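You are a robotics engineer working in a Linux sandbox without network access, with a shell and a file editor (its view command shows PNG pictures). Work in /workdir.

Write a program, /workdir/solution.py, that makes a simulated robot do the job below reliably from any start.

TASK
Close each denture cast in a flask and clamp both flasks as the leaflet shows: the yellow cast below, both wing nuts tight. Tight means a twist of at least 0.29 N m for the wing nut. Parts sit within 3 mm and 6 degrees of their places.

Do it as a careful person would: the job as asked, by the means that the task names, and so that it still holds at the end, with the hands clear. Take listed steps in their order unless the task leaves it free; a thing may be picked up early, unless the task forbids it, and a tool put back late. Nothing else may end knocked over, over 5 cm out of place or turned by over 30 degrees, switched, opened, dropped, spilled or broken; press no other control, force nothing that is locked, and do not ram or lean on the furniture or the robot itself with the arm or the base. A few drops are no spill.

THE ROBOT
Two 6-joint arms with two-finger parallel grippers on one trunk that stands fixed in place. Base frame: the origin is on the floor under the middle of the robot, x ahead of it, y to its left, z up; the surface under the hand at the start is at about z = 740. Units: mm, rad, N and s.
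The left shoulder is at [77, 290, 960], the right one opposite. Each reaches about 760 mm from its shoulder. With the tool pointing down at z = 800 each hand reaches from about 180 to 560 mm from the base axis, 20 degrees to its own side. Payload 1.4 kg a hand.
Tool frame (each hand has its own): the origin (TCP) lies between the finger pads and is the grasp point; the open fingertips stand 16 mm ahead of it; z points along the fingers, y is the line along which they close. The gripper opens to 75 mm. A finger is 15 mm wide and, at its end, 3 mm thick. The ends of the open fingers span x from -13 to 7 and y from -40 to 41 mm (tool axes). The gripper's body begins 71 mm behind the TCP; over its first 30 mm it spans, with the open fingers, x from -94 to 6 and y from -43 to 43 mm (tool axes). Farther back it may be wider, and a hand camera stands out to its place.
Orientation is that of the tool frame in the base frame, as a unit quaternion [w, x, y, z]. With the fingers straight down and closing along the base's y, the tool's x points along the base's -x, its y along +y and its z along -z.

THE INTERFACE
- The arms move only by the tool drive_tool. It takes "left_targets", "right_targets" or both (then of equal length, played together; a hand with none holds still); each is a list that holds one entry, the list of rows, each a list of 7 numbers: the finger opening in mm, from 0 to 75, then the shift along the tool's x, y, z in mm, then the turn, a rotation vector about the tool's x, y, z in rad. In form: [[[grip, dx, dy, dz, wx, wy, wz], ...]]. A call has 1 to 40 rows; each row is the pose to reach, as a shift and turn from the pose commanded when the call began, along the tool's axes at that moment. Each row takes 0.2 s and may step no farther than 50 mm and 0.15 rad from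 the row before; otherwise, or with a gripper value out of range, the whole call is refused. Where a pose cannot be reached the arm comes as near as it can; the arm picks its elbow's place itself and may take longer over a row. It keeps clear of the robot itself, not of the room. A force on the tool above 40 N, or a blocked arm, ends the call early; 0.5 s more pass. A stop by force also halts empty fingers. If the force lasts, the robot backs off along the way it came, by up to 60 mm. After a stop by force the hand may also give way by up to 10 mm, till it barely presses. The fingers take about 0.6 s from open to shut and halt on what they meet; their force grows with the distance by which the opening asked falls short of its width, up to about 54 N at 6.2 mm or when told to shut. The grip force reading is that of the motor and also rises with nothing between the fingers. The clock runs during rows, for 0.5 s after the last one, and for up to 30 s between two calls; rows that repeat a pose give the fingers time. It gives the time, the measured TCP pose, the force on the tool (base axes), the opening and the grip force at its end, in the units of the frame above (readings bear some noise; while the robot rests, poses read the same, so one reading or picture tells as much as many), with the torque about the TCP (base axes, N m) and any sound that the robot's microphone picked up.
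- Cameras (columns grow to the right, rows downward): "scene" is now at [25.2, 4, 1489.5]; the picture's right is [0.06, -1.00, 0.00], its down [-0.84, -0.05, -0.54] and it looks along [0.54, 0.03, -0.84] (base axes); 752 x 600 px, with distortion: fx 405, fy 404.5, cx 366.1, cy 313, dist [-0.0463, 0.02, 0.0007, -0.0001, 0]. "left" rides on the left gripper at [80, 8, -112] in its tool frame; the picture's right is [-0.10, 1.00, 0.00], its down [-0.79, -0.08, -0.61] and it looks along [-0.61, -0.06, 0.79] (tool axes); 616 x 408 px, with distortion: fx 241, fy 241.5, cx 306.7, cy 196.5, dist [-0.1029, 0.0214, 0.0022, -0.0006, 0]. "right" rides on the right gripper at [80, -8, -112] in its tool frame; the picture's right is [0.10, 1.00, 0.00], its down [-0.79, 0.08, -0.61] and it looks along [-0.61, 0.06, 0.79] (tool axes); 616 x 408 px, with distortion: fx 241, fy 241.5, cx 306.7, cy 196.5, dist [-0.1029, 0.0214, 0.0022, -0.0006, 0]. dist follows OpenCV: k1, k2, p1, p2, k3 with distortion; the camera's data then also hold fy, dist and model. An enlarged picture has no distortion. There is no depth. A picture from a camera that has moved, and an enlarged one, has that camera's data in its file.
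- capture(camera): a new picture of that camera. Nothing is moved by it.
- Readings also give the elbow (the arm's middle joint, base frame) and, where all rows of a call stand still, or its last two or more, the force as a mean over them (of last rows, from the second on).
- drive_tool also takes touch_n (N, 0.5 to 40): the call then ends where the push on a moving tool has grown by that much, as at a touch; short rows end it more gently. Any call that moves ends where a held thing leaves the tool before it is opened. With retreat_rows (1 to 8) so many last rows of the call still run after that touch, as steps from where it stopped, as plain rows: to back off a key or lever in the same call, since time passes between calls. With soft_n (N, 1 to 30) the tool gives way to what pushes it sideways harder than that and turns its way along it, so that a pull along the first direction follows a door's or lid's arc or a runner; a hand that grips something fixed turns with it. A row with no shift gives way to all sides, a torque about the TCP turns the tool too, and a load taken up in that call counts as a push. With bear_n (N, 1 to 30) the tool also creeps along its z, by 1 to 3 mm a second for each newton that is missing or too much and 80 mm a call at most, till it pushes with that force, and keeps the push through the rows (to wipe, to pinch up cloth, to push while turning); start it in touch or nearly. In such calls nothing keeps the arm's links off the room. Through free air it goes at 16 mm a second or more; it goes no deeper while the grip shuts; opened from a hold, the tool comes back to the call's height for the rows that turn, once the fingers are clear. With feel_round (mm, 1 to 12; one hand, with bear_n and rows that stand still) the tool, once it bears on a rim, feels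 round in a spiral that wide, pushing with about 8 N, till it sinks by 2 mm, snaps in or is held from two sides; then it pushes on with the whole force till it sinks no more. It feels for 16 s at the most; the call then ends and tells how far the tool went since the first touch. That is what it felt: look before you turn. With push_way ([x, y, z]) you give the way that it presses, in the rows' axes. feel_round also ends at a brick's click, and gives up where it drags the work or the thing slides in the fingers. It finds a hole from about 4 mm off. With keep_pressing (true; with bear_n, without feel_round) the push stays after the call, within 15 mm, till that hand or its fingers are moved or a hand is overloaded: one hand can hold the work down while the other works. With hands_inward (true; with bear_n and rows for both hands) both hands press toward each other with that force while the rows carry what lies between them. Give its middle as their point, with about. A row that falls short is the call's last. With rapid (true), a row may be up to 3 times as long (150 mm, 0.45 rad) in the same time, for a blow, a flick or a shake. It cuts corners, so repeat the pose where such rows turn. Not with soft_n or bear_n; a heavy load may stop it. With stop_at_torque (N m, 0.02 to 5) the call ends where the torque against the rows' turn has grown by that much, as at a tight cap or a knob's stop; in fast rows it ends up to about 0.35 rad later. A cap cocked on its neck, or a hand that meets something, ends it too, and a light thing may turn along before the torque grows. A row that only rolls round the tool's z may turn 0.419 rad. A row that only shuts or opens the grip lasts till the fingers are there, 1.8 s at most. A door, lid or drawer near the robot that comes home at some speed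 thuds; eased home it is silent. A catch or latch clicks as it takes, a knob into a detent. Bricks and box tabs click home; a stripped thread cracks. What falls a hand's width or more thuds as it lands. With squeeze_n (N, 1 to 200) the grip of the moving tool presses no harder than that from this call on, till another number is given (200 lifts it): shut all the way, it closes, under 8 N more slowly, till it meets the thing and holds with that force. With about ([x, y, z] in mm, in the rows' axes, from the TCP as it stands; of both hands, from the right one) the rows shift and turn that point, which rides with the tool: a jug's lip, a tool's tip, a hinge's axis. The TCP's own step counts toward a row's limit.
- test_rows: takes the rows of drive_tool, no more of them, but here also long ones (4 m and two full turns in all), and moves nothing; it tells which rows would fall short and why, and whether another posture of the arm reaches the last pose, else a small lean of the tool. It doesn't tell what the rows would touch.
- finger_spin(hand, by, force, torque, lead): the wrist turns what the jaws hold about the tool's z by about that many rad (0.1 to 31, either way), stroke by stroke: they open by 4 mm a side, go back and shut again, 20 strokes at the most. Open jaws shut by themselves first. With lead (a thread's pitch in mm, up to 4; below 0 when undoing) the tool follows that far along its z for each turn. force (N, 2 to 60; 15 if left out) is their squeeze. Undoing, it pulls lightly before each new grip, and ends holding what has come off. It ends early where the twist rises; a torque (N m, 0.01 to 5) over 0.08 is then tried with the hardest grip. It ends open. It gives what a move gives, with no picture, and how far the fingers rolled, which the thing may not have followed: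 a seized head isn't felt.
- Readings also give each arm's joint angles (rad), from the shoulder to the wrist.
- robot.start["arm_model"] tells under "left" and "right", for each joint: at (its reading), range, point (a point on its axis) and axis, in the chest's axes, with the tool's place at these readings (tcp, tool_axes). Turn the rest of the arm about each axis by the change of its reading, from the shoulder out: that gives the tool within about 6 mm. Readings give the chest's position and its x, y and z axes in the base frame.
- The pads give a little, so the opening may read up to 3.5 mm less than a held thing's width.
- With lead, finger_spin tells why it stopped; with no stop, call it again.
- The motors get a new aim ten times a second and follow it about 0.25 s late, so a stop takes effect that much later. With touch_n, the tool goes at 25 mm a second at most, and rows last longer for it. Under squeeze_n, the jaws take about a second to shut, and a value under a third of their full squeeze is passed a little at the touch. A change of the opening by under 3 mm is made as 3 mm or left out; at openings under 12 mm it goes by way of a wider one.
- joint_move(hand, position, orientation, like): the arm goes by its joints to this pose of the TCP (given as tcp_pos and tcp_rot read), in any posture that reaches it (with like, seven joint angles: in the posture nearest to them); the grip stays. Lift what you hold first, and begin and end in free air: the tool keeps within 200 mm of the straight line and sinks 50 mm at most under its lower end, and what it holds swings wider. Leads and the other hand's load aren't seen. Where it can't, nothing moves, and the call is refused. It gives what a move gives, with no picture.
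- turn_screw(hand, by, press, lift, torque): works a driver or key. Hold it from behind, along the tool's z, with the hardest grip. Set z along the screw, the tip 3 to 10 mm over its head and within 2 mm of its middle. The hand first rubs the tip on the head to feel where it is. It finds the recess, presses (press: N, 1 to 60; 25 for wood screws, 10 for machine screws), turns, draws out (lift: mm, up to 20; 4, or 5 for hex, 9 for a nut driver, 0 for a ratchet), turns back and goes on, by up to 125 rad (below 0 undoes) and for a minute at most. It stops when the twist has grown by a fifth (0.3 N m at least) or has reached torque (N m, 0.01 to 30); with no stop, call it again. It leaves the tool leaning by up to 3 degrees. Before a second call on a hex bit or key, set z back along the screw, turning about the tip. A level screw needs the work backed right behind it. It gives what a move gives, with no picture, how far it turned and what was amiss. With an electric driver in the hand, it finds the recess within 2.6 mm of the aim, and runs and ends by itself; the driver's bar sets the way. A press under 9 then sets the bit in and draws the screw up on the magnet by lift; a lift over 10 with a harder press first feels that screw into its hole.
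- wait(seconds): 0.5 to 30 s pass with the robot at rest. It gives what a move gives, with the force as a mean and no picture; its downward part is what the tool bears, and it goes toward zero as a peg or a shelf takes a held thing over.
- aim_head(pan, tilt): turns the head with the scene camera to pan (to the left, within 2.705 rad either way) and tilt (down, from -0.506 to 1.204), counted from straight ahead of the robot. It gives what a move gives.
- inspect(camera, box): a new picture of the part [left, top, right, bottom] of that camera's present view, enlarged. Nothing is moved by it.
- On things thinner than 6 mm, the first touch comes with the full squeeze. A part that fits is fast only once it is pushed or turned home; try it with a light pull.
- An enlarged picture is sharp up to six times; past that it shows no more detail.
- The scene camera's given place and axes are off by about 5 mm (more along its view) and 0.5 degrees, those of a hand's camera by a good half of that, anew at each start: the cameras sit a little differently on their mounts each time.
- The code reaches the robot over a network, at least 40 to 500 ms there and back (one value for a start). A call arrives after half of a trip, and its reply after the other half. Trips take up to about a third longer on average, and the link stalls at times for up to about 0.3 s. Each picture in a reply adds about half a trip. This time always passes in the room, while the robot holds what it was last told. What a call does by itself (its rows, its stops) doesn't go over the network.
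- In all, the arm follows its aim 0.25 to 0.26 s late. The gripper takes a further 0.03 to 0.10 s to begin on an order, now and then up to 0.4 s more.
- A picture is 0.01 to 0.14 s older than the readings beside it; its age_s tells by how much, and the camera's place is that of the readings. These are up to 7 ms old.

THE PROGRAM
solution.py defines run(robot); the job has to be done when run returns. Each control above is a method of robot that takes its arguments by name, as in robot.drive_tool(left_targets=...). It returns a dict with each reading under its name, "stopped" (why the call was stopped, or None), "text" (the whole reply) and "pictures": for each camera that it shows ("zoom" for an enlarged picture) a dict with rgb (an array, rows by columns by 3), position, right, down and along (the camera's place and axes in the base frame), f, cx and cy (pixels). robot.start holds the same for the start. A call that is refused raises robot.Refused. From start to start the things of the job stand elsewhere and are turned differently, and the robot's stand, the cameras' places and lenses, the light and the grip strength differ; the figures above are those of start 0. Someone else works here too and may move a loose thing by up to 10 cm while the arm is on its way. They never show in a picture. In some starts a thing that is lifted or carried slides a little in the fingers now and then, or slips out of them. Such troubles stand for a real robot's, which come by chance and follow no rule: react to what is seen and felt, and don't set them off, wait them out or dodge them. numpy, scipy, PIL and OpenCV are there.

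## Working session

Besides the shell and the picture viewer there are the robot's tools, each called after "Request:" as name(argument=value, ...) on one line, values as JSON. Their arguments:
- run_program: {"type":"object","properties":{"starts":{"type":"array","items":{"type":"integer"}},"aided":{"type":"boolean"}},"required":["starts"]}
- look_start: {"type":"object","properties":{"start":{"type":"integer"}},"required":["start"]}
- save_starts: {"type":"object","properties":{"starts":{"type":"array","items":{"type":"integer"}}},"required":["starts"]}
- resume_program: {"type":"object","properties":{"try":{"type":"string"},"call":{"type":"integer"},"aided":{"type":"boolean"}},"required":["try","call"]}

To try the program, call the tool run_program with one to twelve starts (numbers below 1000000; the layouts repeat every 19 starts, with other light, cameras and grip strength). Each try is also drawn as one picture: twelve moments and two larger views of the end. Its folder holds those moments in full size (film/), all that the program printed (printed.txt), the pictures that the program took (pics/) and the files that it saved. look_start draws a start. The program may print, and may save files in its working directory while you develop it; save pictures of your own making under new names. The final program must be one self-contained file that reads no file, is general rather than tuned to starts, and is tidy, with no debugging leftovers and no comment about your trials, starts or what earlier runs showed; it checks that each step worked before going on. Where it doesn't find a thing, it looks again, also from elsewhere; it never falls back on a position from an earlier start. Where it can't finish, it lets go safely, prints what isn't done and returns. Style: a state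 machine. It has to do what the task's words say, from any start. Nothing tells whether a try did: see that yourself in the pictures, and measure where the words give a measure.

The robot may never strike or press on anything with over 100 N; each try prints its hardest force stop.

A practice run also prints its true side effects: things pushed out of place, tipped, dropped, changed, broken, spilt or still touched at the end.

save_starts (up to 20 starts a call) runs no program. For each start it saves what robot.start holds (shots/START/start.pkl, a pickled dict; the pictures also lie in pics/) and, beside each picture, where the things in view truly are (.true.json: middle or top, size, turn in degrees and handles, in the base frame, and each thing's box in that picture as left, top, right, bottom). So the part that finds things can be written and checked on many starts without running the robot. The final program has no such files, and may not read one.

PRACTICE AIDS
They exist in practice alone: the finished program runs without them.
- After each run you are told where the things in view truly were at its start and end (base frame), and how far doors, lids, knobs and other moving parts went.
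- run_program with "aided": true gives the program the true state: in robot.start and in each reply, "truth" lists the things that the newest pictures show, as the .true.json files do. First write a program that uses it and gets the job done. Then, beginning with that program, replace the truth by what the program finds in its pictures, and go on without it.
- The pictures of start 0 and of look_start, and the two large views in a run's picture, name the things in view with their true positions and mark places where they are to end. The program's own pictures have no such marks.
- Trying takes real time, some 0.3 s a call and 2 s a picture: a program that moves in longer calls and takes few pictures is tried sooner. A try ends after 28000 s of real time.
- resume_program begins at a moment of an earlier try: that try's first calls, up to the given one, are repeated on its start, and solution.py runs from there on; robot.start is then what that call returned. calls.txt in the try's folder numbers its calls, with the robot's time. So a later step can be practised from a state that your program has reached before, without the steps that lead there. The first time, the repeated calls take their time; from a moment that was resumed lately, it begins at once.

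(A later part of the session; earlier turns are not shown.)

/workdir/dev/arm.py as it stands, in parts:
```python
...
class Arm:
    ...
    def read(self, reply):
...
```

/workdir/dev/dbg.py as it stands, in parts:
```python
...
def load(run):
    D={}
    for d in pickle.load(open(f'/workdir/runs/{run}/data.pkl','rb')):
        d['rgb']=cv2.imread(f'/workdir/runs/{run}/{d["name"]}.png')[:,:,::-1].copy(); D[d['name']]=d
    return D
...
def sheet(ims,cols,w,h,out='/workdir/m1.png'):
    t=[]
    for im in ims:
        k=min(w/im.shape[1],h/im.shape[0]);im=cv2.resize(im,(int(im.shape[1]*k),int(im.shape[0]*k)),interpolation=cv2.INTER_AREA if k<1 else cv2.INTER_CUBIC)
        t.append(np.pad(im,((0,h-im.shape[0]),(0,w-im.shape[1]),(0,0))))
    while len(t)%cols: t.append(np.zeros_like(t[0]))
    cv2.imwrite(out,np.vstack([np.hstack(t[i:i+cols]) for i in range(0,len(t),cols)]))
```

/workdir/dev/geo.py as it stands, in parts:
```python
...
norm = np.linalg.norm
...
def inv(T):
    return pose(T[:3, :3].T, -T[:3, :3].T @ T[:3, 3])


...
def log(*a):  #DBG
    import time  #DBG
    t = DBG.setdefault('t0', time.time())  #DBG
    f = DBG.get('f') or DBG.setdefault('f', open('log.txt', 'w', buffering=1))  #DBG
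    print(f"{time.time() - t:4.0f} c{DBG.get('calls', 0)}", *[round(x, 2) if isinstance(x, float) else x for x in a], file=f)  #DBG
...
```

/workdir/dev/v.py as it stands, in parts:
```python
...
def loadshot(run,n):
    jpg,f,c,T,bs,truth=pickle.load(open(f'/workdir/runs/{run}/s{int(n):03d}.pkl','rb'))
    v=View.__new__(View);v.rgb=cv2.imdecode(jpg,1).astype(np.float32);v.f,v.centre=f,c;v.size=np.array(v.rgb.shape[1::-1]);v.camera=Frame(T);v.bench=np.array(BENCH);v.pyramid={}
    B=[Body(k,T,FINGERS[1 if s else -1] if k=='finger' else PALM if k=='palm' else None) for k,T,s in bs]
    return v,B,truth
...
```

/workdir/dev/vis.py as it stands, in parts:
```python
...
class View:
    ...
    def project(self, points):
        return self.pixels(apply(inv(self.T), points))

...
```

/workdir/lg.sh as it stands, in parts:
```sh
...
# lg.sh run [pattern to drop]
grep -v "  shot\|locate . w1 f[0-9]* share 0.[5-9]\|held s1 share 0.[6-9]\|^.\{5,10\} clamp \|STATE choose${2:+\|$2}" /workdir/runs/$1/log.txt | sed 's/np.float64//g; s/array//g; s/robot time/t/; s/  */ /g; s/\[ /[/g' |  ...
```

```bash
cd /workdir; cat dev/v.py; grep -n "shot" runs/027_start1/log.txt | sed -n 25,50p; cat dev/vis.py dev/mdl.py
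```

```text
# v.py run n1 n2 ... : overlay shots
from see import *
from dbg import draw,sheet
import pickle,sys
def loadshot(run,n):
    jpg,f,c,T,bs,truth=pickle.load(open(f'/workdir/runs/{run}/s{int(n):03d}.pkl','rb'))
    v=View.__new__(View);v.rgb=cv2.imdecode(jpg,1).astype(np.float32);v.f,v.centre=f,c;v.size=np.array(v.rgb.shape[1::-1]);v.camera=Frame(T);v.bench=np.array(BENCH);v.pyramid={}
    B=[Body(k,T,FINGERS[1 if s else -1] if k=='finger' else PALM if k=='palm' else None) for k,T,s in bs]
    return v,B,truth
if __name__=='__main__':
    run=sys.argv[1];ims=[]
    for n in sys.argv[2:]:
        raw=n.endswith('r');v,B,_=loadshot(run,n.rstrip('r'))
        im=draw(v,[] if raw else [b for b in B if b.kind!='palm'],2,False,B);cv2.putText(im,n,(5,40),0,1.5,(255,0,0),3);ims.append(im)
    k=len(ims);cols=1 if k==1 else 2 if k<=4 else 3
    sheet(ims,cols,*((1100,800) if k==1 else (640,460) if k<=4 else (460,340)))
101: 191 c63   shot 25 held
105: 195 c65   shot 26 at
107: 195 c65   shot 27 held
113: 201 c69   shot 28 at
115: 201 c69   shot 29 judge
124: 215 c74   shot 30 around
127: 218 c76   shot 31 at
135: 225 c80   shot 32 unheld
139: 232 c85   shot 33 around
148: 236 c87   shot 34 around
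151: 238 c89   shot 35 at
159: 245 c93   shot 36 unheld
163: 252 c98   shot 37 around
172: 256 c100   shot 38 around
175: 259 c102   shot 39 at
183: 266 c106   shot 40 unheld
187: 271 c111   shot 41 around
196: 274 c113   shot 42 around
199: 277 c115   shot 43 at
207: 282 c119   shot 44 unheld
211: 290 c124   shot 45 around
220: 293 c126   shot 46 around
223: 295 c128   shot 47 at
231: 302 c132   shot 48 unheld
235: 310 c137   shot 49 around
244: 313 c139   shot 50 around
from parts import *
# ---------------------------------------------------------------- fitting shapes to pictures

# Brightness and two colour contrasts, from relative changes of red, green and blue.
CONTRAST = np.array([[0.35, 0.45, 0.2], [1.2, 0.0, -1.2], [-0.9, 1.8, -0.9]]).T


class Frame:
    """A pose, and the bodies that move with it."""

    def __init__(self, T, riders=()):
        self.T, self.riders = T, list(riders)

    def move(self, T):
        for rider in self.riders:
            rider.move(T @ inv(self.T) @ rider.T)
        self.T = T


class Body(Frame):
    """A shape at a pose."""

    def __init__(self, kind, T, shape=None):
        super().__init__(T)
        self.kind, self.shape = kind, shape or SHAPES[kind]

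    @property
    def middle(self):
        return apply(self.T, self.shape.middle)

    @property
    def cloud(self):
        return apply(self.T, self.shape.cloud)


def stated_pose(picture):
    u, _, v = np.linalg.svd(np.column_stack([picture['right'], picture['down'], picture['along']]))
    return pose(u @ v, picture['position'])


class View:
    """A picture free of distortion, from a camera frame with x right, y down and z along."""

    def __init__(self, picture, camera=None):
        self.f, self.centre = picture['f'], np.array([picture['cx'], picture['cy']])
        rgb = picture['rgb']
        if picture.get('dist') is not None:
            lens = np.array([[self.f, 0, self.centre[0]], [0, picture['fy'], self.centre[1]], [0, 0, 1]])
            ideal = lens.copy()
            ideal[1, 1] = self.f
            rgb = cv2.undistort(rgb, lens, np.asarray(picture['dist']), None, ideal)
        self.rgb = cv2.GaussianBlur(rgb.astype(np.float32), (0, 0), 0.7)
        self.size = np.array(rgb.shape[1::-1])
        self.camera = camera or Frame(stated_pose(picture))
        self.bench, self.pyramid = np.array(BENCH), {}

    @property
    def T(self):
        return self.camera.T

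    def gradients(self, scale):
        """The contrasts across columns and across rows, in the picture shrunk by that scale."""
        if scale not in self.pyramid:
            small = cv2.resize(self.rgb, None, fx=1 / scale, fy=1 / scale, interpolation=cv2.INTER_AREA)
            small = np.pad(cv2.GaussianBlur(small, (0, 0), 0.6), ((1, 1), (1, 1), (0, 0)), 'edge')
            self.pyramid[scale] = np.stack([contrast(small[1:-1, 2:], small[1:-1, :-2]),
                                            contrast(small[2:, 1:-1], small[:-2, 1:-1])], 2).astype(np.float32)
        return self.pyramid[scale]

    def pixels(self, local):
        return self.centre + self.f * local[..., :2] / np.maximum(local[..., 2:], 1.0)

    def project(self, points):
        return self.pixels(apply(inv(self.T), points))

    def rays(self, pixels):
        xy = (np.asarray(pixels, float) - self.centre) / self.f
        return np.concatenate([xy, np.ones(xy.shape[:-1] + (1,))], -1)

    def on_level(self, pixels, z):
        rays = self.rays(pixels) @ self.T[:3, :3].T
        return self.T[:3, 3] + rays * ((z - self.T[2, 3]) / np.minimum(rays[..., 2:], -1e-3))

    def sample(self, pixels):
        grid = pixels.astype(np.float32)
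        return cv2.remap(self.rgb, grid[..., 0], grid[..., 1], cv2.INTER_LINEAR, borderMode=cv2.BORDER_REPLICATE)

    def shows(self, pixels, border=4):
        return ((pixels > border) & (pixels < self.size - border - 1)).all(-1)


def shaded(body):
    upward = body.shape.normals @ body.T[2, :3]
    light = np.where(upward > 0, 0.55 + 0.45 * upward, 0.55 + 0.2 * upward)[:, None]
    colours = body.shape.colours
    peak = colours.max(1, keepdims=True)
    return peak * light * (colours / peak) ** (1.2 - 0.2 * light)


def trace(view, bodies, pixels):
    """Depth and colour of the nearest face at each pixel; the bench where there is none."""
    rays = view.rays(pixels).astype(np.float32)
    nearness, colour = np.zeros(len(rays)), np.tile(np.array(BENCH, float) * 0.9, (len(rays), 1))
    to_camera = inv(view.T)
    for body in bodies:
        T = to_camera @ body.T
        middle = apply(T, body.shape.middle)
        near = np.flatnonzero(norm(np.cross(unit(rays), middle), axis=1) < body.shape.radius)
        if not len(near):
            continue
        faces, normals = apply(T, body.shape.faces), body.shape.normals @ T[:3, :3].T
        offset = (faces[:, 0] * normals).sum(1)
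        front = np.flatnonzero(offset < -1e-6)
        if not len(front):
            continue
        faces = faces[front]
        walls = np.cross(faces, np.roll(faces, -1, 1) - faces).astype(np.float32)
        some = rays[near]
        inside = some @ walls[:, 0].T <= 1e-3
        for k in range(1, 4):
            inside &= some @ walls[:, k].T <= 1e-3
        inverse = (some @ (normals[front] / offset[front, None]).astype(np.float32).T) * inside
        face = inverse.argmax(1)
        best = inverse[np.arange(len(near)), face]
        nearer = best > nearness[near]
        nearness[near[nearer]] = best[nearer]
        colour[near[nearer]] = shaded(body)[front[face[nearer]]]
    return 1 / np.maximum(nearness, 1e-9), colour


def contrast(a, b):
    return (2 * (a - b) / (a + b + 30)) @ CONTRAST


class Edges:
    """The points of a body's edges that a view should show, and the contrast across each."""

    def __init__(self, view, body, others=(), most=600):
        shape, T = body.shape, inv(view.T) @ body.T
        facing = ((inv(T)[:3, 3] - shape.faces[:, 0]) * shape.normals).sum(1) > 0
        a, b = facing[shape.between].T
        local = apply(T, shape.points)
        pixels = view.pixels(local)
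        index = np.flatnonzero(np.where(shape.crease, a | b, a != b) & (local[:, 2] > 25) & view.shows(pixels))
        if len(index) > most:
            index = index[np.linspace(0, len(index) - 1, most).astype(int)]
        local, pixels = local[index], pixels[index]
        along = view.pixels(local + shape.ways[index] @ T[:3, :3].T) - pixels
        across = unit(along[:, ::-1] * [1, -1])
        depth, colour = trace(view, [body] + [other for other in others if other is not body],
                              np.vstack([pixels + across, pixels - across]))
        n = len(index)
        slack = 1.5 + 5 * local[:, 2] / view.f
        expected = contrast(colour[:n], colour[n:])
        seen = (abs(np.minimum(depth[:n], depth[n:]) - local[:, 2]) < slack) & (norm(expected, axis=1) > 0.12)
        self.view, self.body = view, body
        self.index, self.across, self.expected = index[seen], across[seen], expected[seen]
        self.points = shape.points[self.index]
        stretch = norm(along, axis=1) * local[:, 2] / view.f
        boldness = np.clip(norm(expected, axis=1) / 0.4, 0.3, 1)
        self.weights = (shape.weights[index] * np.minimum(stretch, 1) * boldness)[seen]

    def __len__(self):
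        return len(self.index)

    def pixels(self):
        return self.view.project(apply(self.body.T, self.points))

    def profile(self, reach, stride=1.0):
        """How well, and how steeply, the picture shows each edge at offsets across it."""
        offsets = np.arange(-reach - 1, reach + 2) * stride
        line = self.pixels()[:, None] + offsets[None, :, None] * self.across[:, None]
        along = self.across[:, None, ::-1] * [1.5, -1.5]
        rgb = (self.view.sample(line - along) + self.view.sample(line) + self.view.sample(line + along)) / 3
        seen = contrast(rgb[:, 2:], rgb[:, :-2])
        quality, match = self.agreement(seen)
        return quality, match * (rgb[:, 2:] + rgb[:, :-2]).sum(2)

    def agreement(self, seen):
        size = norm(self.expected, axis=1)[:, None].astype(np.float32)
        match = np.einsum('nkc,nc->nk', seen, self.expected.astype(np.float32)) / size
        miss = np.sqrt(np.maximum(np.einsum('nkc,nkc->nk', seen, seen) - match ** 2, 0))
        good = np.maximum(match - 0.5 * miss, 0)
        return good / (good + 0.04 + 0.1 * size), match

    def motion(self, owner):
        """How each pixel moves with a step of the body or of the camera."""
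        world, pixels = apply(self.body.T, self.points), self.pixels()
        steps = np.eye(6) * np.array([1, 1, 1, 0.01, 0.01, 0.01]) * (-1 if owner is self.view.camera else 1)
        moved = [world + step[:3] + np.cross(step[3:], world - owner.T[:3, 3]) for step in steps]
        return np.stack([(self.view.project(points) - pixels) / abs(step.sum())
                         for points, step in zip(moved, steps)], 2)

    def score(self, pixels, scale):
        """The summed match of the edges for each of many placings (points x placings x 2)."""
        field = self.view.gradients(scale)
        cells = np.clip((pixels + 0.5) / scale, 0, np.array(field.shape[1::-1]) - 1).astype(int)
        both = field[cells[..., 1], cells[..., 0]]
        seen = np.einsum('nkac,na->nkc', both, self.across.astype(np.float32))
        return self.weights @ self.agreement(seen)[0]

    def find(self, reach):
        """Looks for each edge within reach pixels; sets found (pixels), offset and quality."""
        quality, slope = self.profile(reach + 1)
        peak = (slope[:, 1:-1] >= slope[:, :-2]) & (slope[:, 1:-1] > slope[:, 2:])
        offsets = np.arange(-reach, reach + 1)
        best = (quality[:, 1:-1] * peak * np.exp(-0.5 * (offsets / reach) ** 2)).argmax(1)
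        rows = np.arange(len(best))
        a, b, c = slope[rows, best], slope[rows, best + 1], slope[rows, best + 2]
        self.offset = offsets[best] + np.clip(0.5 * (a - c) / np.minimum(a - 2 * b + c, -1e-6), -0.5, 0.5)
        self.quality = np.clip(2.5 * quality[rows, best + 1] - 0.3, 0, 1) * peak[rows, best]
        self.found = self.pixels() + self.offset[:, None] * self.across

    def slopes(self, owners):
        """The edges' misses in pixels, and their change with a step of each owner that moves them."""
        view, world = self.view, apply(self.body.T, self.points)
        local = apply(inv(view.T), world)
        miss = ((view.pixels(local) - self.found) * self.across).sum(1)
        sideways = view.f * self.across / local[:, 2:]
        pull = np.column_stack([sideways, -(sideways * local[:, :2]).sum(1) / local[:, 2]]) @ view.T[:3, :3].T
        return miss, {owner: np.hstack([pull, np.cross(world - owner.T[:3, 3], pull)]) * (-1 if owner is view.camera else 1)
                      for owner in owners if owner in (self.body, view.camera) or self.body in owner.riders}

    def support(self, within=1.5):
        """The share of the edges that the picture shows where they should be."""
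        if len(self) < 3:
            return 0.0
        self.find(3)
        hit = self.quality * np.exp(-0.5 * (self.offset / within) ** 2)
        return float(hit @ self.weights / self.weights.sum())


def information(spread):
    """From the spreads of x, y, z (mm) and of the turns about them (degrees)."""
    return np.diag(1 / (np.array(spread, float) * [1, 1, 1, rad(1), rad(1), rad(1)]) ** 2)


def refine(pairs, priors, scene, reaches=(6, 3, 3), most=400):
    """Fits the poses of the bodies and cameras in priors {owner: (pose, information)} to the pictures.

    Returns the information of the fit, in the order of priors.
    """
    slot = {owner: slice(6 * k, 6 * k + 6) for k, owner in enumerate(priors)}
    for reach in reaches:
        groups = [edges for edges in (Edges(view, body, scene, most) for view, body in pairs) if len(edges) > 2]
        for edges in groups:
            edges.find(reach)
        for tolerance in (reach / 2, reach / 3, reach / 4):
            H, g = np.zeros((6 * len(slot),) * 2), np.zeros(6 * len(slot))
            for owner, (T, info) in priors.items():
                H[slot[owner], slot[owner]] += info
                g[slot[owner]] += info @ gap(owner.T, T)
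            for edges in groups:
                miss, slopes = edges.slopes(priors)
                weight = 0.3 * edges.quality * edges.weights / (1 + (miss / tolerance) ** 2)
                for owner, J in slopes.items():
                    g[slot[owner]] += J.T @ (weight * miss)
                    for other, K in slopes.items():
                        H[slot[owner], slot[other]] += J.T @ (weight[:, None] * K)
            step = -np.linalg.solve(H, g)
            for owner in priors:
                owner.move(nudged(owner.T, step[slot[owner]]))
    return H


def sweep(pairs, owner, info, scene, tries=1200, most=160):
    """Moves a body or camera to the best match of edges within its spread, coarse to fine."""
    share = max(30, most // len(pairs))
    groups = [edges for edges in (Edges(view, body, scene, 2 * share) for view, body in pairs) if len(edges) > 2]
    if not groups:
        return 0.0
    motions = [edges.motion(owner) for edges in groups]
    starts = [edges.pixels() for edges in groups]
    J = np.concatenate(motions).reshape(-1, 6)
    effect = J.T @ J / len(J)
    blur = math.sqrt(np.trace(effect @ np.linalg.inv(info)))
    scale = int(2 ** np.clip(round(math.log2(max(blur, 1) / 4)), 0, 3))
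    chance = np.random.default_rng(0)
    steps = chance.standard_normal((tries, 6)) @ np.linalg.cholesky(np.linalg.inv(info)).T
    steps[0] = 0
    total = sum(edges.weights.sum() for edges in groups)
    for fineness in [scale] + [scale >> k for k in range(4) if scale >> k] + [0.5]:
        score = sum(edges.score(start[:, None] + (motion @ steps.T).transpose(0, 2, 1), max(fineness, 1))
                    for edges, start, motion in zip(groups, starts, motions)) / total
        score -= 0.004 * ((steps @ info) * steps).sum(1)
        best = steps[np.argsort(-score)[:12]]
        jitter = np.linalg.cholesky(np.linalg.inv(2 * info + effect / (0.6 * fineness) ** 2)).T
        steps = np.vstack([best, np.repeat(best, 30, 0) + chance.standard_normal((360, 6)) @ jitter])
    owner.move(nudged(owner.T, best[0]))
    return float(score.max())


def support(pairs, scene):
    """The share of the visible edges that are where they should be, and how many are visible."""
    groups = [Edges(view, body, scene) for view, body in pairs]
    total = sum(edges.weights.sum() for edges in groups)
    return sum(edges.support() * edges.weights.sum() for edges in groups) / max(total, 1e-6), total


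from geo import *
# ---------------------------------------------------------------- shapes

BENCH = (205, 205, 205)
BRASS = (184, 158, 95)
PLASTER = (198, 192, 187)
SLATE = (96, 107, 122)
STEEL = (155, 156, 160)
MIRROR = (92, 92, 95)
RED = (195, 84, 82)
GREEN = (80, 138, 95)
GUM = (205, 102, 116)
TOOTH = (232, 222, 208)
YELLOW = (205, 180, 112)
BLUE = (122, 150, 180)
BLACK = (55, 53, 56)


class Shape:
    """Flat faces with colours, and the edges between them."""

    def __init__(self):
        self.faces, self.colours, self.edges, self.sides, self.creased = [], [], [], [], []

    def loft(self, loops, colours, smooth=(), mute=(), faceted=False):
        """Skins anticlockwise loops that follow a profile outward, up and inward again.

        Smooth loops show only as outlines, mute ones never; faceted shows the seams as well.
        """
        first, n = len(self.faces), len(loops[0])
        bands = len(loops) - 1
        closed = np.allclose(loops[0], loops[-1])
        for k in range(bands):
            low, high = loops[k], loops[k + 1]
            for i in range(n):
                j = (i + 1) % n
                self.faces.append([low[i], low[j], high[j], high[i]])
                self.colours.append(colours[k] if isinstance(colours, list) else colours)
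                self._edge(low[j], high[j], first + k * n + i, first + k * n + j, faceted)
                if (k or closed) and k not in mute:
                    self._edge(low[i], low[j], first + (k - 1) % bands * n + i, first + k * n + i,
                               k not in smooth)
        return self

    def _edge(self, a, b, face, other, creased):
        self.edges.append([a, b])
        self.sides.append([face, other])
        self.creased.append(creased)

    def finish(self, spacing=3.0):
        self.faces, self.colours = np.array(self.faces, float), np.array(self.colours, float)
        self.edges, sides = np.array(self.edges, float), np.array(self.sides)
        self.normals = unit(np.cross(self.faces[:, 2] - self.faces[:, 0], self.faces[:, 3] - self.faces[:, 1]))
        span = self.edges[:, 1] - self.edges[:, 0]
        length = norm(span, axis=1)
        bend = (self.normals[sides[:, 0]] * self.normals[sides[:, 1]]).sum(1)
        repaint = (self.colours[sides[:, 0]] != self.colours[sides[:, 1]]).any(1)
        count = np.where((length > 0.8) & ((bend < 0.999) | repaint), np.ceil(length / spacing), 0).astype(int)
        self.on_edge = np.repeat(np.arange(len(count)), count)
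        self.at = np.concatenate([(np.arange(c) + 0.5) / max(c, 1) for c in count])
        self.points = self.edges[self.on_edge, 0] + self.at[:, None] * span[self.on_edge]
        self.ways = unit(span)[self.on_edge]
        self.weights = (length / np.maximum(count, 1) / spacing)[self.on_edge]
        self.between = sides[self.on_edge]
        self.crease = np.array(self.creased)[self.on_edge]
        corners = self.faces.reshape(-1, 3)
        self.low, self.high = corners.min(0), corners.max(0)
        self.middle = (self.low + self.high) / 2
        self.radius = norm(corners - self.middle, axis=1).max()
        self.hull = Hull(corners)
        self.cloud = thinned(np.vstack([spread_over(face) for face in self.faces]), 4)
        return self


class Hull:
    """The convex hull of some points."""

    def __init__(self, points):
        points = np.array(points, float)
        hull = ConvexHull(points)
        self.corners = points[hull.vertices]
        normals = np.unique(hull.equations[:, :3].round(2), axis=0)
        self.normals = np.vstack([unit(normals[::1 + len(normals) // 40]), np.eye(3), -np.eye(3)])
        self.offsets = (self.corners @ self.normals.T).max(0)

    def distance(self, points, most=60.0):
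        """A lower bound of the distance to the nearest of the points; below 0 if that lies inside."""
        near = points[((points < self.offsets[-6:-3] + most) & (points > -self.offsets[-3:] - most)).all(1)]
        return float((near @ self.normals.T - self.offsets).max(1).min(initial=most))


def spread_over(face):
    a, b, c, d = face
    u = np.linspace(0, 1, 2 + int(max(norm(b - a), norm(c - d)) / 2.5))[:, None, None]
    v = np.linspace(0, 1, 2 + int(max(norm(d - a), norm(c - b)) / 2.5))[:, None]
    return ((1 - v) * (a + u * (b - a)) + v * (d + u * (c - d))).reshape(-1, 3)


def thinned(points, cell):
    return points[np.unique(np.floor(points / cell) @ (1e6, 1e3, 1), return_index=True)[1]]


def level(xy, z):
    return np.column_stack([xy, np.full(len(xy), float(z))])


def hub(loop):
    return np.tile(loop.mean(0), (len(loop), 1))


def circle(radius, z, x=0.0, y=0.0, n=16):
    a = np.arange(n) * 2 * math.pi / n
    return level(np.column_stack([x + radius * np.cos(a), y + radius * np.sin(a)]), z)


def mirrored(half):
    """A polygon from its right half, listed from front to back."""
    half = np.array(half, float)
    return np.vstack([half, half[::-1][half[::-1, 0] > 0] * [-1, 1]])


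def outline(corners, z, grow=0.0, rounding=0.0):
    """A convex polygon grown outward, with its corners rounded, as a loop at height z."""
    corners = np.array(corners, float)
    way = unit(np.roll(corners, -1, 0) - corners)
    after = np.column_stack([way[:, 1], -way[:, 0]])
    before = np.roll(after, 1, 0)
    mitre = (before + after) / (1 + (before * after).sum(1))[:, None]
    if not rounding:
        return level(corners + grow * mitre, z)
    radius = max(rounding + grow, 0.5)
    centre = corners + (grow - radius) * mitre
    arcs = [centre + radius * way for way in (before, unit(before + after), after)]
    return level(np.stack(arcs, 1).reshape(-1, 2), z)


def rectangle(half_x, half_y):
    return [(half_x, -half_y), (half_x, half_y), (-half_x, half_y), (-half_x, -half_y)]


def solid(shape, loops, colour, **options):
    return shape.loft([hub(loops[0])] + loops + [hub(loops[-1])], colour, **options)


def tube(shape, loops, colour, **options):
    return shape.loft(loops + loops[:1], colour, **options)
```

```bash
cd /workdir/dev; python3 v.py 027_start1 31 31r 32 32r
```

```text
(no output)
```

View /workdir/m1.png

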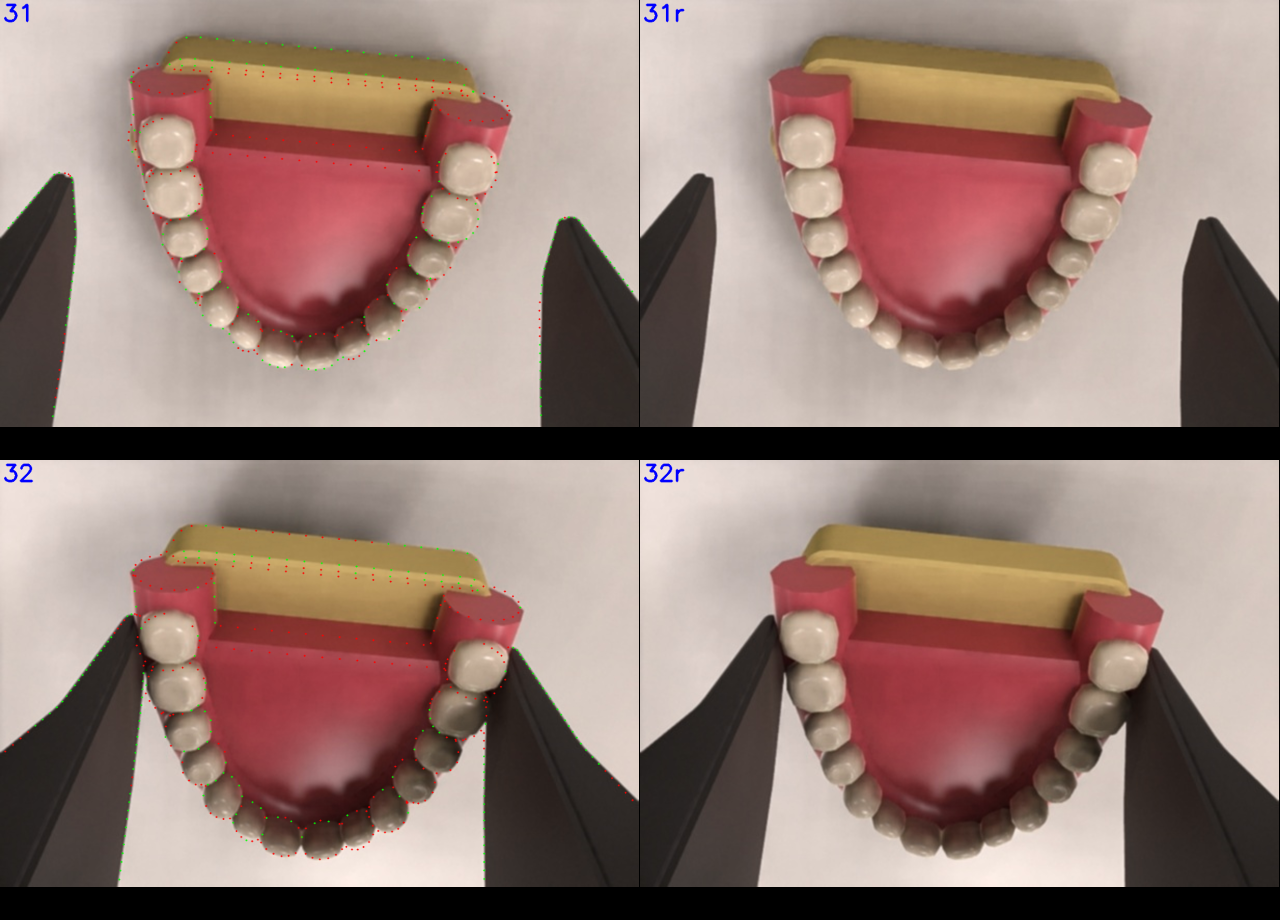

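```bash
cd /workdir/dev; cat t23.py; echo ------; cat t24.py; echo -----; cat t25.py; cat dbg.py; ls ../runs
```

```text
from v import *
import json,re
P0=dict(c0y=-30.2,c1x=20.3,c1y=-22.6,c2x=32.9,c2y=12.9,c3x=25.3,c3y=27.7,h1=8.,ins=1.6,h2=14.,ax=25.2,ay=25.1,ab=47.,gw=6.6,gh=6.1,gz=14.8,te=1.571,pt=1.39,pz=19.4,tz=22.6,th=3.55,
 t0=.15,t1=.43,t2=.63,t3=.84,t4=1.03,t5=1.23,t6=1.43,l0=4.5,l1=3.8,l2=4.,l3=3.5,l5=4.5,w0=2.8,w2=3.5,w3=4.,w5=5.1,fz=23.,fh=3.55)
def make(p):
    C=mirrored([(0,p['c0y']),(p['c1x'],p['c1y']),(p['c2x'],p['c2y']),(p['c3x'],p['c3y'])])
    def arch(t):
        along = unit(np.array([p['ax'] * math.cos(t), p['ab'] * math.sin(t), 0]))
        return np.array([p['ax'] * math.sin(t), p['ay'] - p['ab'] * math.cos(t), 0]), along, np.cross(UP, along)
    shape = solid(Shape(), [outline(C, 0), outline(C, p['h1']),outline(C, p['h1'],-p['ins']),outline(C, p['h2'],-p['ins'])], YELLOW)
    section = circle(1, 0, n=10)
    gum = [point + np.outer(p['gw'] * section[:, 0], across) + np.outer(p['gz'] + p['gh'] * section[:, 1], UP)
           for point, _, across in map(arch, np.linspace(-p['te'], p['te'], 15))]
    solid(shape, gum, GUM, smooth=range(2, 15))
    palate = np.array([arch(t)[0][:2] for t in np.linspace(-p['pt'], p['pt'], 7)])
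    solid(shape, [level(palate, 12), level(palate, p['pz'])], GUM)
    teeth = [(p['t0'], p['l0'], p['w0']), (p['t1'], p['l1'], p['w0']), (p['t2'], p['l2'], p['w2']), (p['t3'], p['l3'], p['w3']), (p['t4'], p['l3'], p['w3']), (p['t5'], p['l5'], p['w5']),(p['t6'], p['l5'], p['w5'])]
    for k,(t, length, width) in enumerate(teeth):
        z,h=(p['fz'],p['fh']) if k<3 else (p['tz'],p['th'])
        for point, along, across in (arch(t), arch(-t)):
            frame = pose(np.column_stack([length * along, width * across, h * UP]), point + z * UP)
            crown = [apply(frame, circle(r, z, n=8)) for r, z in ((0.85, -0.7), (1.04, 0), (0.9, 0.6), (0.5, 1))]
            solid(shape, crown, TOOTH, smooth=range(9))
    return shape
V=[]
for run,ns in (('016_start7',[(20,'t'),(19,'t'),(21,'h'),(24,'h')]),('018_start7',[(1,'t'),(2,'t'),(3,'h'),(6,'h'),(30,'s'),(79,'t'),(80,'t'),(81,'h'),(96,'h'),(98,'s')])):
    for n,mode in ns:
        v,B,_=loadshot(run,n);c=min([b for b in B if 'cast' in b.kind],key=lambda b:norm(b.middle-v.T[:3,3]))
        if run[:3]=='016': c.move(c.T@shift(0,-1.6,0))
        else: c.move(c.T@shift(0,.8,0))
        if mode=='t': pr=(levelled(c.T) if 0 else flat(c.T[0,3],c.T[1,3],yaw_of(c.T)),information((5,5,.8,.25,.25,5)))
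        elif mode=='s':
            bo=min([b for b in B if b.kind=='bottom'],key=lambda b:norm(b.T[:3,3]-c.T[:3,3]));refine([(v,bo)],{bo:(bo.T,information((2,2,2,.1,.1,2)))},B,(3,2));pr=(bo.T@shift(z=6),information((.3,.3,.3,.1,.1,.5)));c.move(pr[0])
        else: pr=(c.T,information((5,5,5,3,3,3)))
        V.append((v,B,c,pr,mode,n))
p=dict(P0);keys=list(p);sig=np.array([.03 if k in('te','pt') or re.match(r't\d',k) else 1.5 for k in keys])
for it,reach in enumerate((6,6,5,4,4,3,3,3)):
    sh=make(p).finish();E0=sh.edges
    D=np.stack([(np.array(make({**p,k:p[k]+s*.05}).edges,float)-E0)/.05 for k,s in zip(keys,sig)],-1)
    n=len(keys);H=np.zeros((n+6*len(V),)*2);g=np.zeros(len(H));H[:n,:n]=np.eye(n);g[:n]=[(p[k]-P0[k])/s for k,s in zip(keys,sig)];sup=[]
    for i,(v,B,c,pr,mode,_) in enumerate(V):
        s2=make(p);s2.colours=[BLUE if (x==YELLOW and 'blue' in c.kind) else x for x in s2.colours];c.shape=s2.finish()
        e=Edges(v,c,B,1500);sup.append(e.support());e.find(reach);miss,sl=e.slopes([c]);J=sl[c]
        oe,at=c.shape.on_edge[e.index],c.shape.at[e.index][:,None,None]
        dP=D[oe,0]*(1-at)+D[oe,1]*at
        K=np.einsum('na,ab,nbk->nk',J[:,:3],c.T[:3,:3],dP)
        w=.3*e.quality*e.weights/(1+(miss/(reach/3))**2);A=np.hstack([K,J]);ix=np.r_[0:n,n+6*i:n+6*i+6]
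        H[np.ix_(ix,ix)]+=A.T@(w[:,None]*A);g[ix]+=A.T@(w*miss);s=slice(n+6*i,n+6*i+6);H[s,s]+=pr[1];g[s]+=pr[1]@gap(c.T,pr[0])
    st=-np.linalg.solve(H,g)
    for k,s,d in zip(keys,sig,st): p[k]+=s*d
    for i,(v,B,c,*_) in enumerate(V): c.move(nudged(c.T,st[n+6*i:n+6*i+6]))
    print(np.round(np.array(sup)*100),round(np.mean(sup),3))
print({k:round(float(x),2) for k,x in p.items()})
for v,B,c,pr,mode,n in V:
    a=deg(gap(c.T,pr[0]));T=c.T;refine([(v,c)],{c:(T,information((3,3,3,3,3,3)))},B,(4,3,2));print(n,mode,a,deg(gap(c.T,T)))
sheet([draw(v,[c],3,True,B) for v,B,c,pr,m,n in V if n in(2,81,98,30)],2,640,520)
------
from v import *
import sys
kind=sys.argv[1];ims=[]
for a in sys.argv[2:]:
    run,n=a.split(':');v,B,_=loadshot(run,n)
    c=min([b for b in B if b.kind==kind],key=lambda b:norm(b.middle-v.T[:3,3]))
    p=v.project(c.cloud);lo=np.maximum(p.min(0)-12,0).astype(int);hi=(p.max(0)+12).astype(int)
    im=v.rgb[lo[1]:hi[1],lo[0]:hi[0],::-1].astype(np.uint8).copy()
    ims.append(im)
sheet(ims,4,320,320)
-----
from v import *
P0=dict(r=9.9,h=12.2,ri=5.25,t=1.8,x0=9.5,z0=.5,x1=17.2,z1=5.9,x2=23.7,z2=17,x3=22,z3=22.8,x4=15.4,z4=22.2,x5=8.7,z5=11.6)
def make(p):
    shape = tube(Shape(), [circle(p['r'], 0), circle(p['r'], p['h']), circle(p['ri'], p['h']), circle(p['ri'], 0)],
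                 [STEEL, MIRROR, (125, 125, 125), STEEL], smooth=(0, 1, 3))
    x, z = np.array([(p[f'x{k}'],p[f'z{k}']) for k in range(6)]).T
    for sign in (1, -1):
        solid(shape, [np.column_stack([sign * x, np.full(6, sign * y), z]) for y in (p['t'], -p['t'])], [STEEL, MIRROR, STEEL], smooth=(1, 2))
    return shape
V=[]
for n,mode in ((17,'t'),(18,'t'),(19,'h'),(21,'t'),(22,'t'),(23,'t'),(38,'t')):
    v,B,_=loadshot('020_start7',n);c=min([b for b in B if b.kind=='nut'],key=lambda b:norm(b.middle-v.T[:3,3]))
    pr=(levelled(c.T),information((5,5,.8,.25,.25,5))) if mode=='t' else (c.T,information((5,5,5,3,3,3)))
    sweep([(v,c)],c,information((2,2,.5,.2,.2,2)),B)
    V.append((v,B,c,pr,mode,n))
p=dict(P0);keys=list(p);sig=np.ones(len(keys))*.7
for it,reach in enumerate((6,6,5,4,4,3,3,3)):
    sh=make(p).finish(1.5);E0=sh.edges
    D=np.stack([(np.array(make({**p,k:p[k]+s*.05}).edges,float)-E0)/.05 for k,s in zip(keys,sig)],-1)
    n=len(keys);H=np.zeros((n+6*len(V),)*2);g=np.zeros(len(H));H[:n,:n]=np.eye(n);g[:n]=[(p[k]-P0[k])/s for k,s in zip(keys,sig)];sup=[]
    for i,(v,B,c,pr,mode,_) in enumerate(V):
        c.shape=sh
        e=Edges(v,c,B,1500);sup.append(e.support());e.find(reach);miss,sl=e.slopes([c]);J=sl[c]
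        oe,at=c.shape.on_edge[e.index],c.shape.at[e.index][:,None,None]
        dP=D[oe,0]*(1-at)+D[oe,1]*at
        K=np.einsum('na,ab,nbk->nk',J[:,:3],c.T[:3,:3],dP)
        w=.3*e.quality*e.weights/(1+(miss/(reach/3))**2);A=np.hstack([K,J]);ix=np.r_[0:n,n+6*i:n+6*i+6]
        H[np.ix_(ix,ix)]+=A.T@(w[:,None]*A);g[ix]+=A.T@(w*miss);s=slice(n+6*i,n+6*i+6);H[s,s]+=pr[1];g[s]+=pr[1]@gap(c.T,pr[0])
    st=-np.linalg.solve(H,g)
    for k,s,d in zip(keys,sig,st): p[k]+=s*d
    for i,(v,B,c,*_) in enumerate(V): c.move(nudged(c.T,st[n+6*i:n+6*i+6]))
    print(np.round(np.array(sup)*100),round(np.mean(sup),3))
print({k:round(float(x),2) for k,x in p.items()})
for v,B,c,pr,mode,n in V: print(n,deg(gap(c.T,pr[0])))
sheet([draw(v,[c],4,True,B) for v,B,c,pr,m,n in V],4,320,400)
from vis import *
import pickle
def load(run):
    D={}
    for d in pickle.load(open(f'/workdir/runs/{run}/data.pkl','rb')):
        d['rgb']=cv2.imread(f'/workdir/runs/{run}/{d["name"]}.png')[:,:,::-1].copy(); D[d['name']]=d
    return D
def draw(view,bodies,s=2,crop=True,others=None):
    im=cv2.resize(view.rgb[:,:,::-1].astype(np.uint8),None,fx=s,fy=s,interpolation=cv2.INTER_CUBIC); al=[]
    for b in bodies:
        e=Edges(view,b,others or bodies,2000)
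        if len(e)<3: continue
        e.find(3); al.append(e.pixels())
        for p,q,o in zip(e.pixels(),e.quality,e.offset):
            cv2.circle(im,tuple((((p+.5)*s-.5)*8).astype(int).tolist()),10,(0,255,0) if q>.3 and abs(o)<1.2 else (0,0,255),-1,cv2.LINE_AA,3)
    if crop and al:
        al=np.vstack(al)*s;a=np.maximum(al.min(0)-30,0).astype(int);b=(al.max(0)+30).astype(int);im=im[a[1]:b[1],a[0]:b[0]]
    return im
def sheet(ims,cols,w,h,out='/workdir/m1.png'):
    t=[]
    for im in ims:
        k=min(w/im.shape[1],h/im.shape[0]);im=cv2.resize(im,(int(im.shape[1]*k),int(im.shape[0]*k)),interpolation=cv2.INTER_AREA if k<1 else cv2.INTER_CUBIC)
        t.append(np.pad(im,((0,h-im.shape[0]),(0,w-im.shape[1]),(0,0))))
    while len(t)%cols: t.append(np.zeros_like(t[0]))
    cv2.imwrite(out,np.vstack([np.hstack(t[i:i+cols]) for i in range(0,len(t),cols)]))
002_start1
003_start7
004_start7
005_start7
006_start7
007_start7
007_start8
008_start8
009_start1
009_start4
009_start9
010_start1
010_start8
011_start1
011_start8
012_start1
012_start8
013_start19
013_start20
013_start21
013_start22
013_start23
013_start24
013_start25
013_start26
013_start27
013_start28
014_start29
014_start30
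014_start31
014_start32
014_start33
014_start34
014_start35
014_start36
014_start37
015_start7
016_start7
017_start7
018_start7
019_start7
020_start7
021_start7
022_start7
023_start7
024_start7
025_start7
026_start0
026_start1
026_start2
026_start3
026_start4
026_start5
027_start0
027_start1
027_start12
027_start13
027_start3
027_start4
027_start5
027_start8
```

```bash
cd /workdir/dev; cat > t28.py <<'E'
from v import *
import glob,re,pickle
out=[]
for run in ['018_start7']+[r.split('/')[-1] for r in sorted(glob.glob('/workdir/runs/027_*'))]:
    names=dict(re.findall(r'shot (\d+) (\w+)',open(f'/workdir/runs/{run}/log.txt').read()))
    last=None
    for n,name in names.items():
        if name in('survey','fingers','around'): continue
        jpg,f,c,T,bs,truth=pickle.load(open(f'/workdir/runs/{run}/s{int(n):03d}.pkl','rb'))
        for k,Tb,_ in bs:
            if 'cast' in k:
                L=inv(T)@Tb
                if norm(L[:3,3])<230 and abs(L[0,3]/L[2,3])<.5:
                    covered=any(k2 in('ring','lid') and norm(T2[:2,3]-Tb[:2,3])<30 and T2[2,3]>Tb[2,3] for k2,T2,_ in bs)
                    eye=inv(L)[:3,3]
                    if covered or any(norm(eye-o[4])<14 and o[0]==run and o[2]==name for o in out): continue
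                    out.append((run,n,name,k,eye,Tb[2,3]))
for o in out: print(o)
pickle.dump(out,open('/tmp/castviews.pkl','wb'))
E
python3 t28.py | sed 's/array//; s/np.float64//' | cut -c1-110 | awk 'NR<=70'; python3 - <<'E'
import pickle;print(len(pickle.load(open('/tmp/castviews.pkl','rb'))))
E
```

```text
('018_start7', '2', 'at', 'yellow cast', ([  7.5, -66.5, 159.6]), (740.0018850966965))
('018_start7', '3', 'held', 'yellow cast', ([ 25.7, -73.5, 136.2]), (766.574807094987))
('018_start7', '5', 'at', 'yellow cast', ([ 25.7, -73.5, 136.2]), (781.0863119352999))
('018_start7', '29', 'at', 'yellow cast', ([ 24.9, -81.3, 156.0]), (759.9722371276005))
('018_start7', '30', 'judge', 'yellow cast', ([ 25.5, -81.6, 156.6]), (759.2075617488368))
('018_start7', '80', 'at', 'blue cast', ([  6.5, -86.3, 141.9]), (739.9994164317948))
('018_start7', '81', 'held', 'blue cast', ([  5.2, -85.4, 123.6]), (769.8044635252755))
('018_start7', '83', 'at', 'blue cast', ([  5.2, -85.4, 123.6]), (839.6965687049226))
('018_start7', '98', 'judge', 'blue cast', ([  3.6, -92.5, 144.2]), (819.3628469752342))
('027_start0', '33', 'at', 'yellow cast', ([  9.9, -68.7, 161.0]), (739.9985185382945))
('027_start0', '34', 'held', 'yellow cast', ([ 10.3, -69.3, 138.8]), (770.1001474056286))
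('027_start0', '36', 'at', 'yellow cast', ([ 10.3, -69.3, 138.8]), (782.9146229412182))
('027_start0', '49', 'judge', 'yellow cast', ([  8.8, -68.7, 161.3]), (759.408290579018))
('027_start1', '31', 'at', 'yellow cast', ([ -7.3,  91.9, 165.9]), (739.9994999867117))
('027_start1', '32', 'unheld', 'yellow cast', ([ -6.4,  93.8, 143.1]), (767.9742616025948))
('027_start12', '38', 'at', 'yellow cast', ([  8.6, -45.6, 169.8]), (739.9981295534168))
('027_start12', '39', 'held', 'yellow cast', ([  8.0, -46.4, 149.4]), (768.4455458353127))
('027_start12', '41', 'at', 'yellow cast', ([  8.0, -46.4, 149.4]), (779.9901629938174))
('027_start12', '54', 'judge', 'yellow cast', ([  6.6, -46.2, 171.8]), (759.4053130352679))
('027_start12', '96', 'at', 'blue cast', ([114.7,   1.6, 123.4]), (740.0036840376605))
('027_start3', '40', 'at', 'yellow cast', ([ -6.3,  90.0, 161.4]), (740.0011694774727))
('027_start3', '41', 'unheld', 'yellow cast', ([ -3.6,  91.6, 142.3]), (764.821273747578))
('027_start3', '121', 'unheld', 'yellow cast', ([ -4.3,  81.4, 152.6]), (764.3025018556516))
23
```

```bash
cd /workdir/dev; python3 - <<'E'
from v import *
ims=[]
for run,n in (('027_start12',96),('027_start12',38),('018_start7',80),('027_start3',40),('018_start7',2),('027_start0',49)):
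    v,B,_=loadshot(run,n)
    c=min([b for b in B if 'cast' in b.kind],key=lambda b:norm(b.middle-v.T[:3,3]))
    p=v.project(c.cloud);lo=np.maximum(p.min(0)-12,0).astype(int);hi=(p.max(0)+12).astype(int)
    ims.append(v.rgb[lo[1]:hi[1],lo[0]:hi[0],::-1].astype(np.uint8).copy())
sheet(ims,3,520,500)
E
```

```text
(no output)
```

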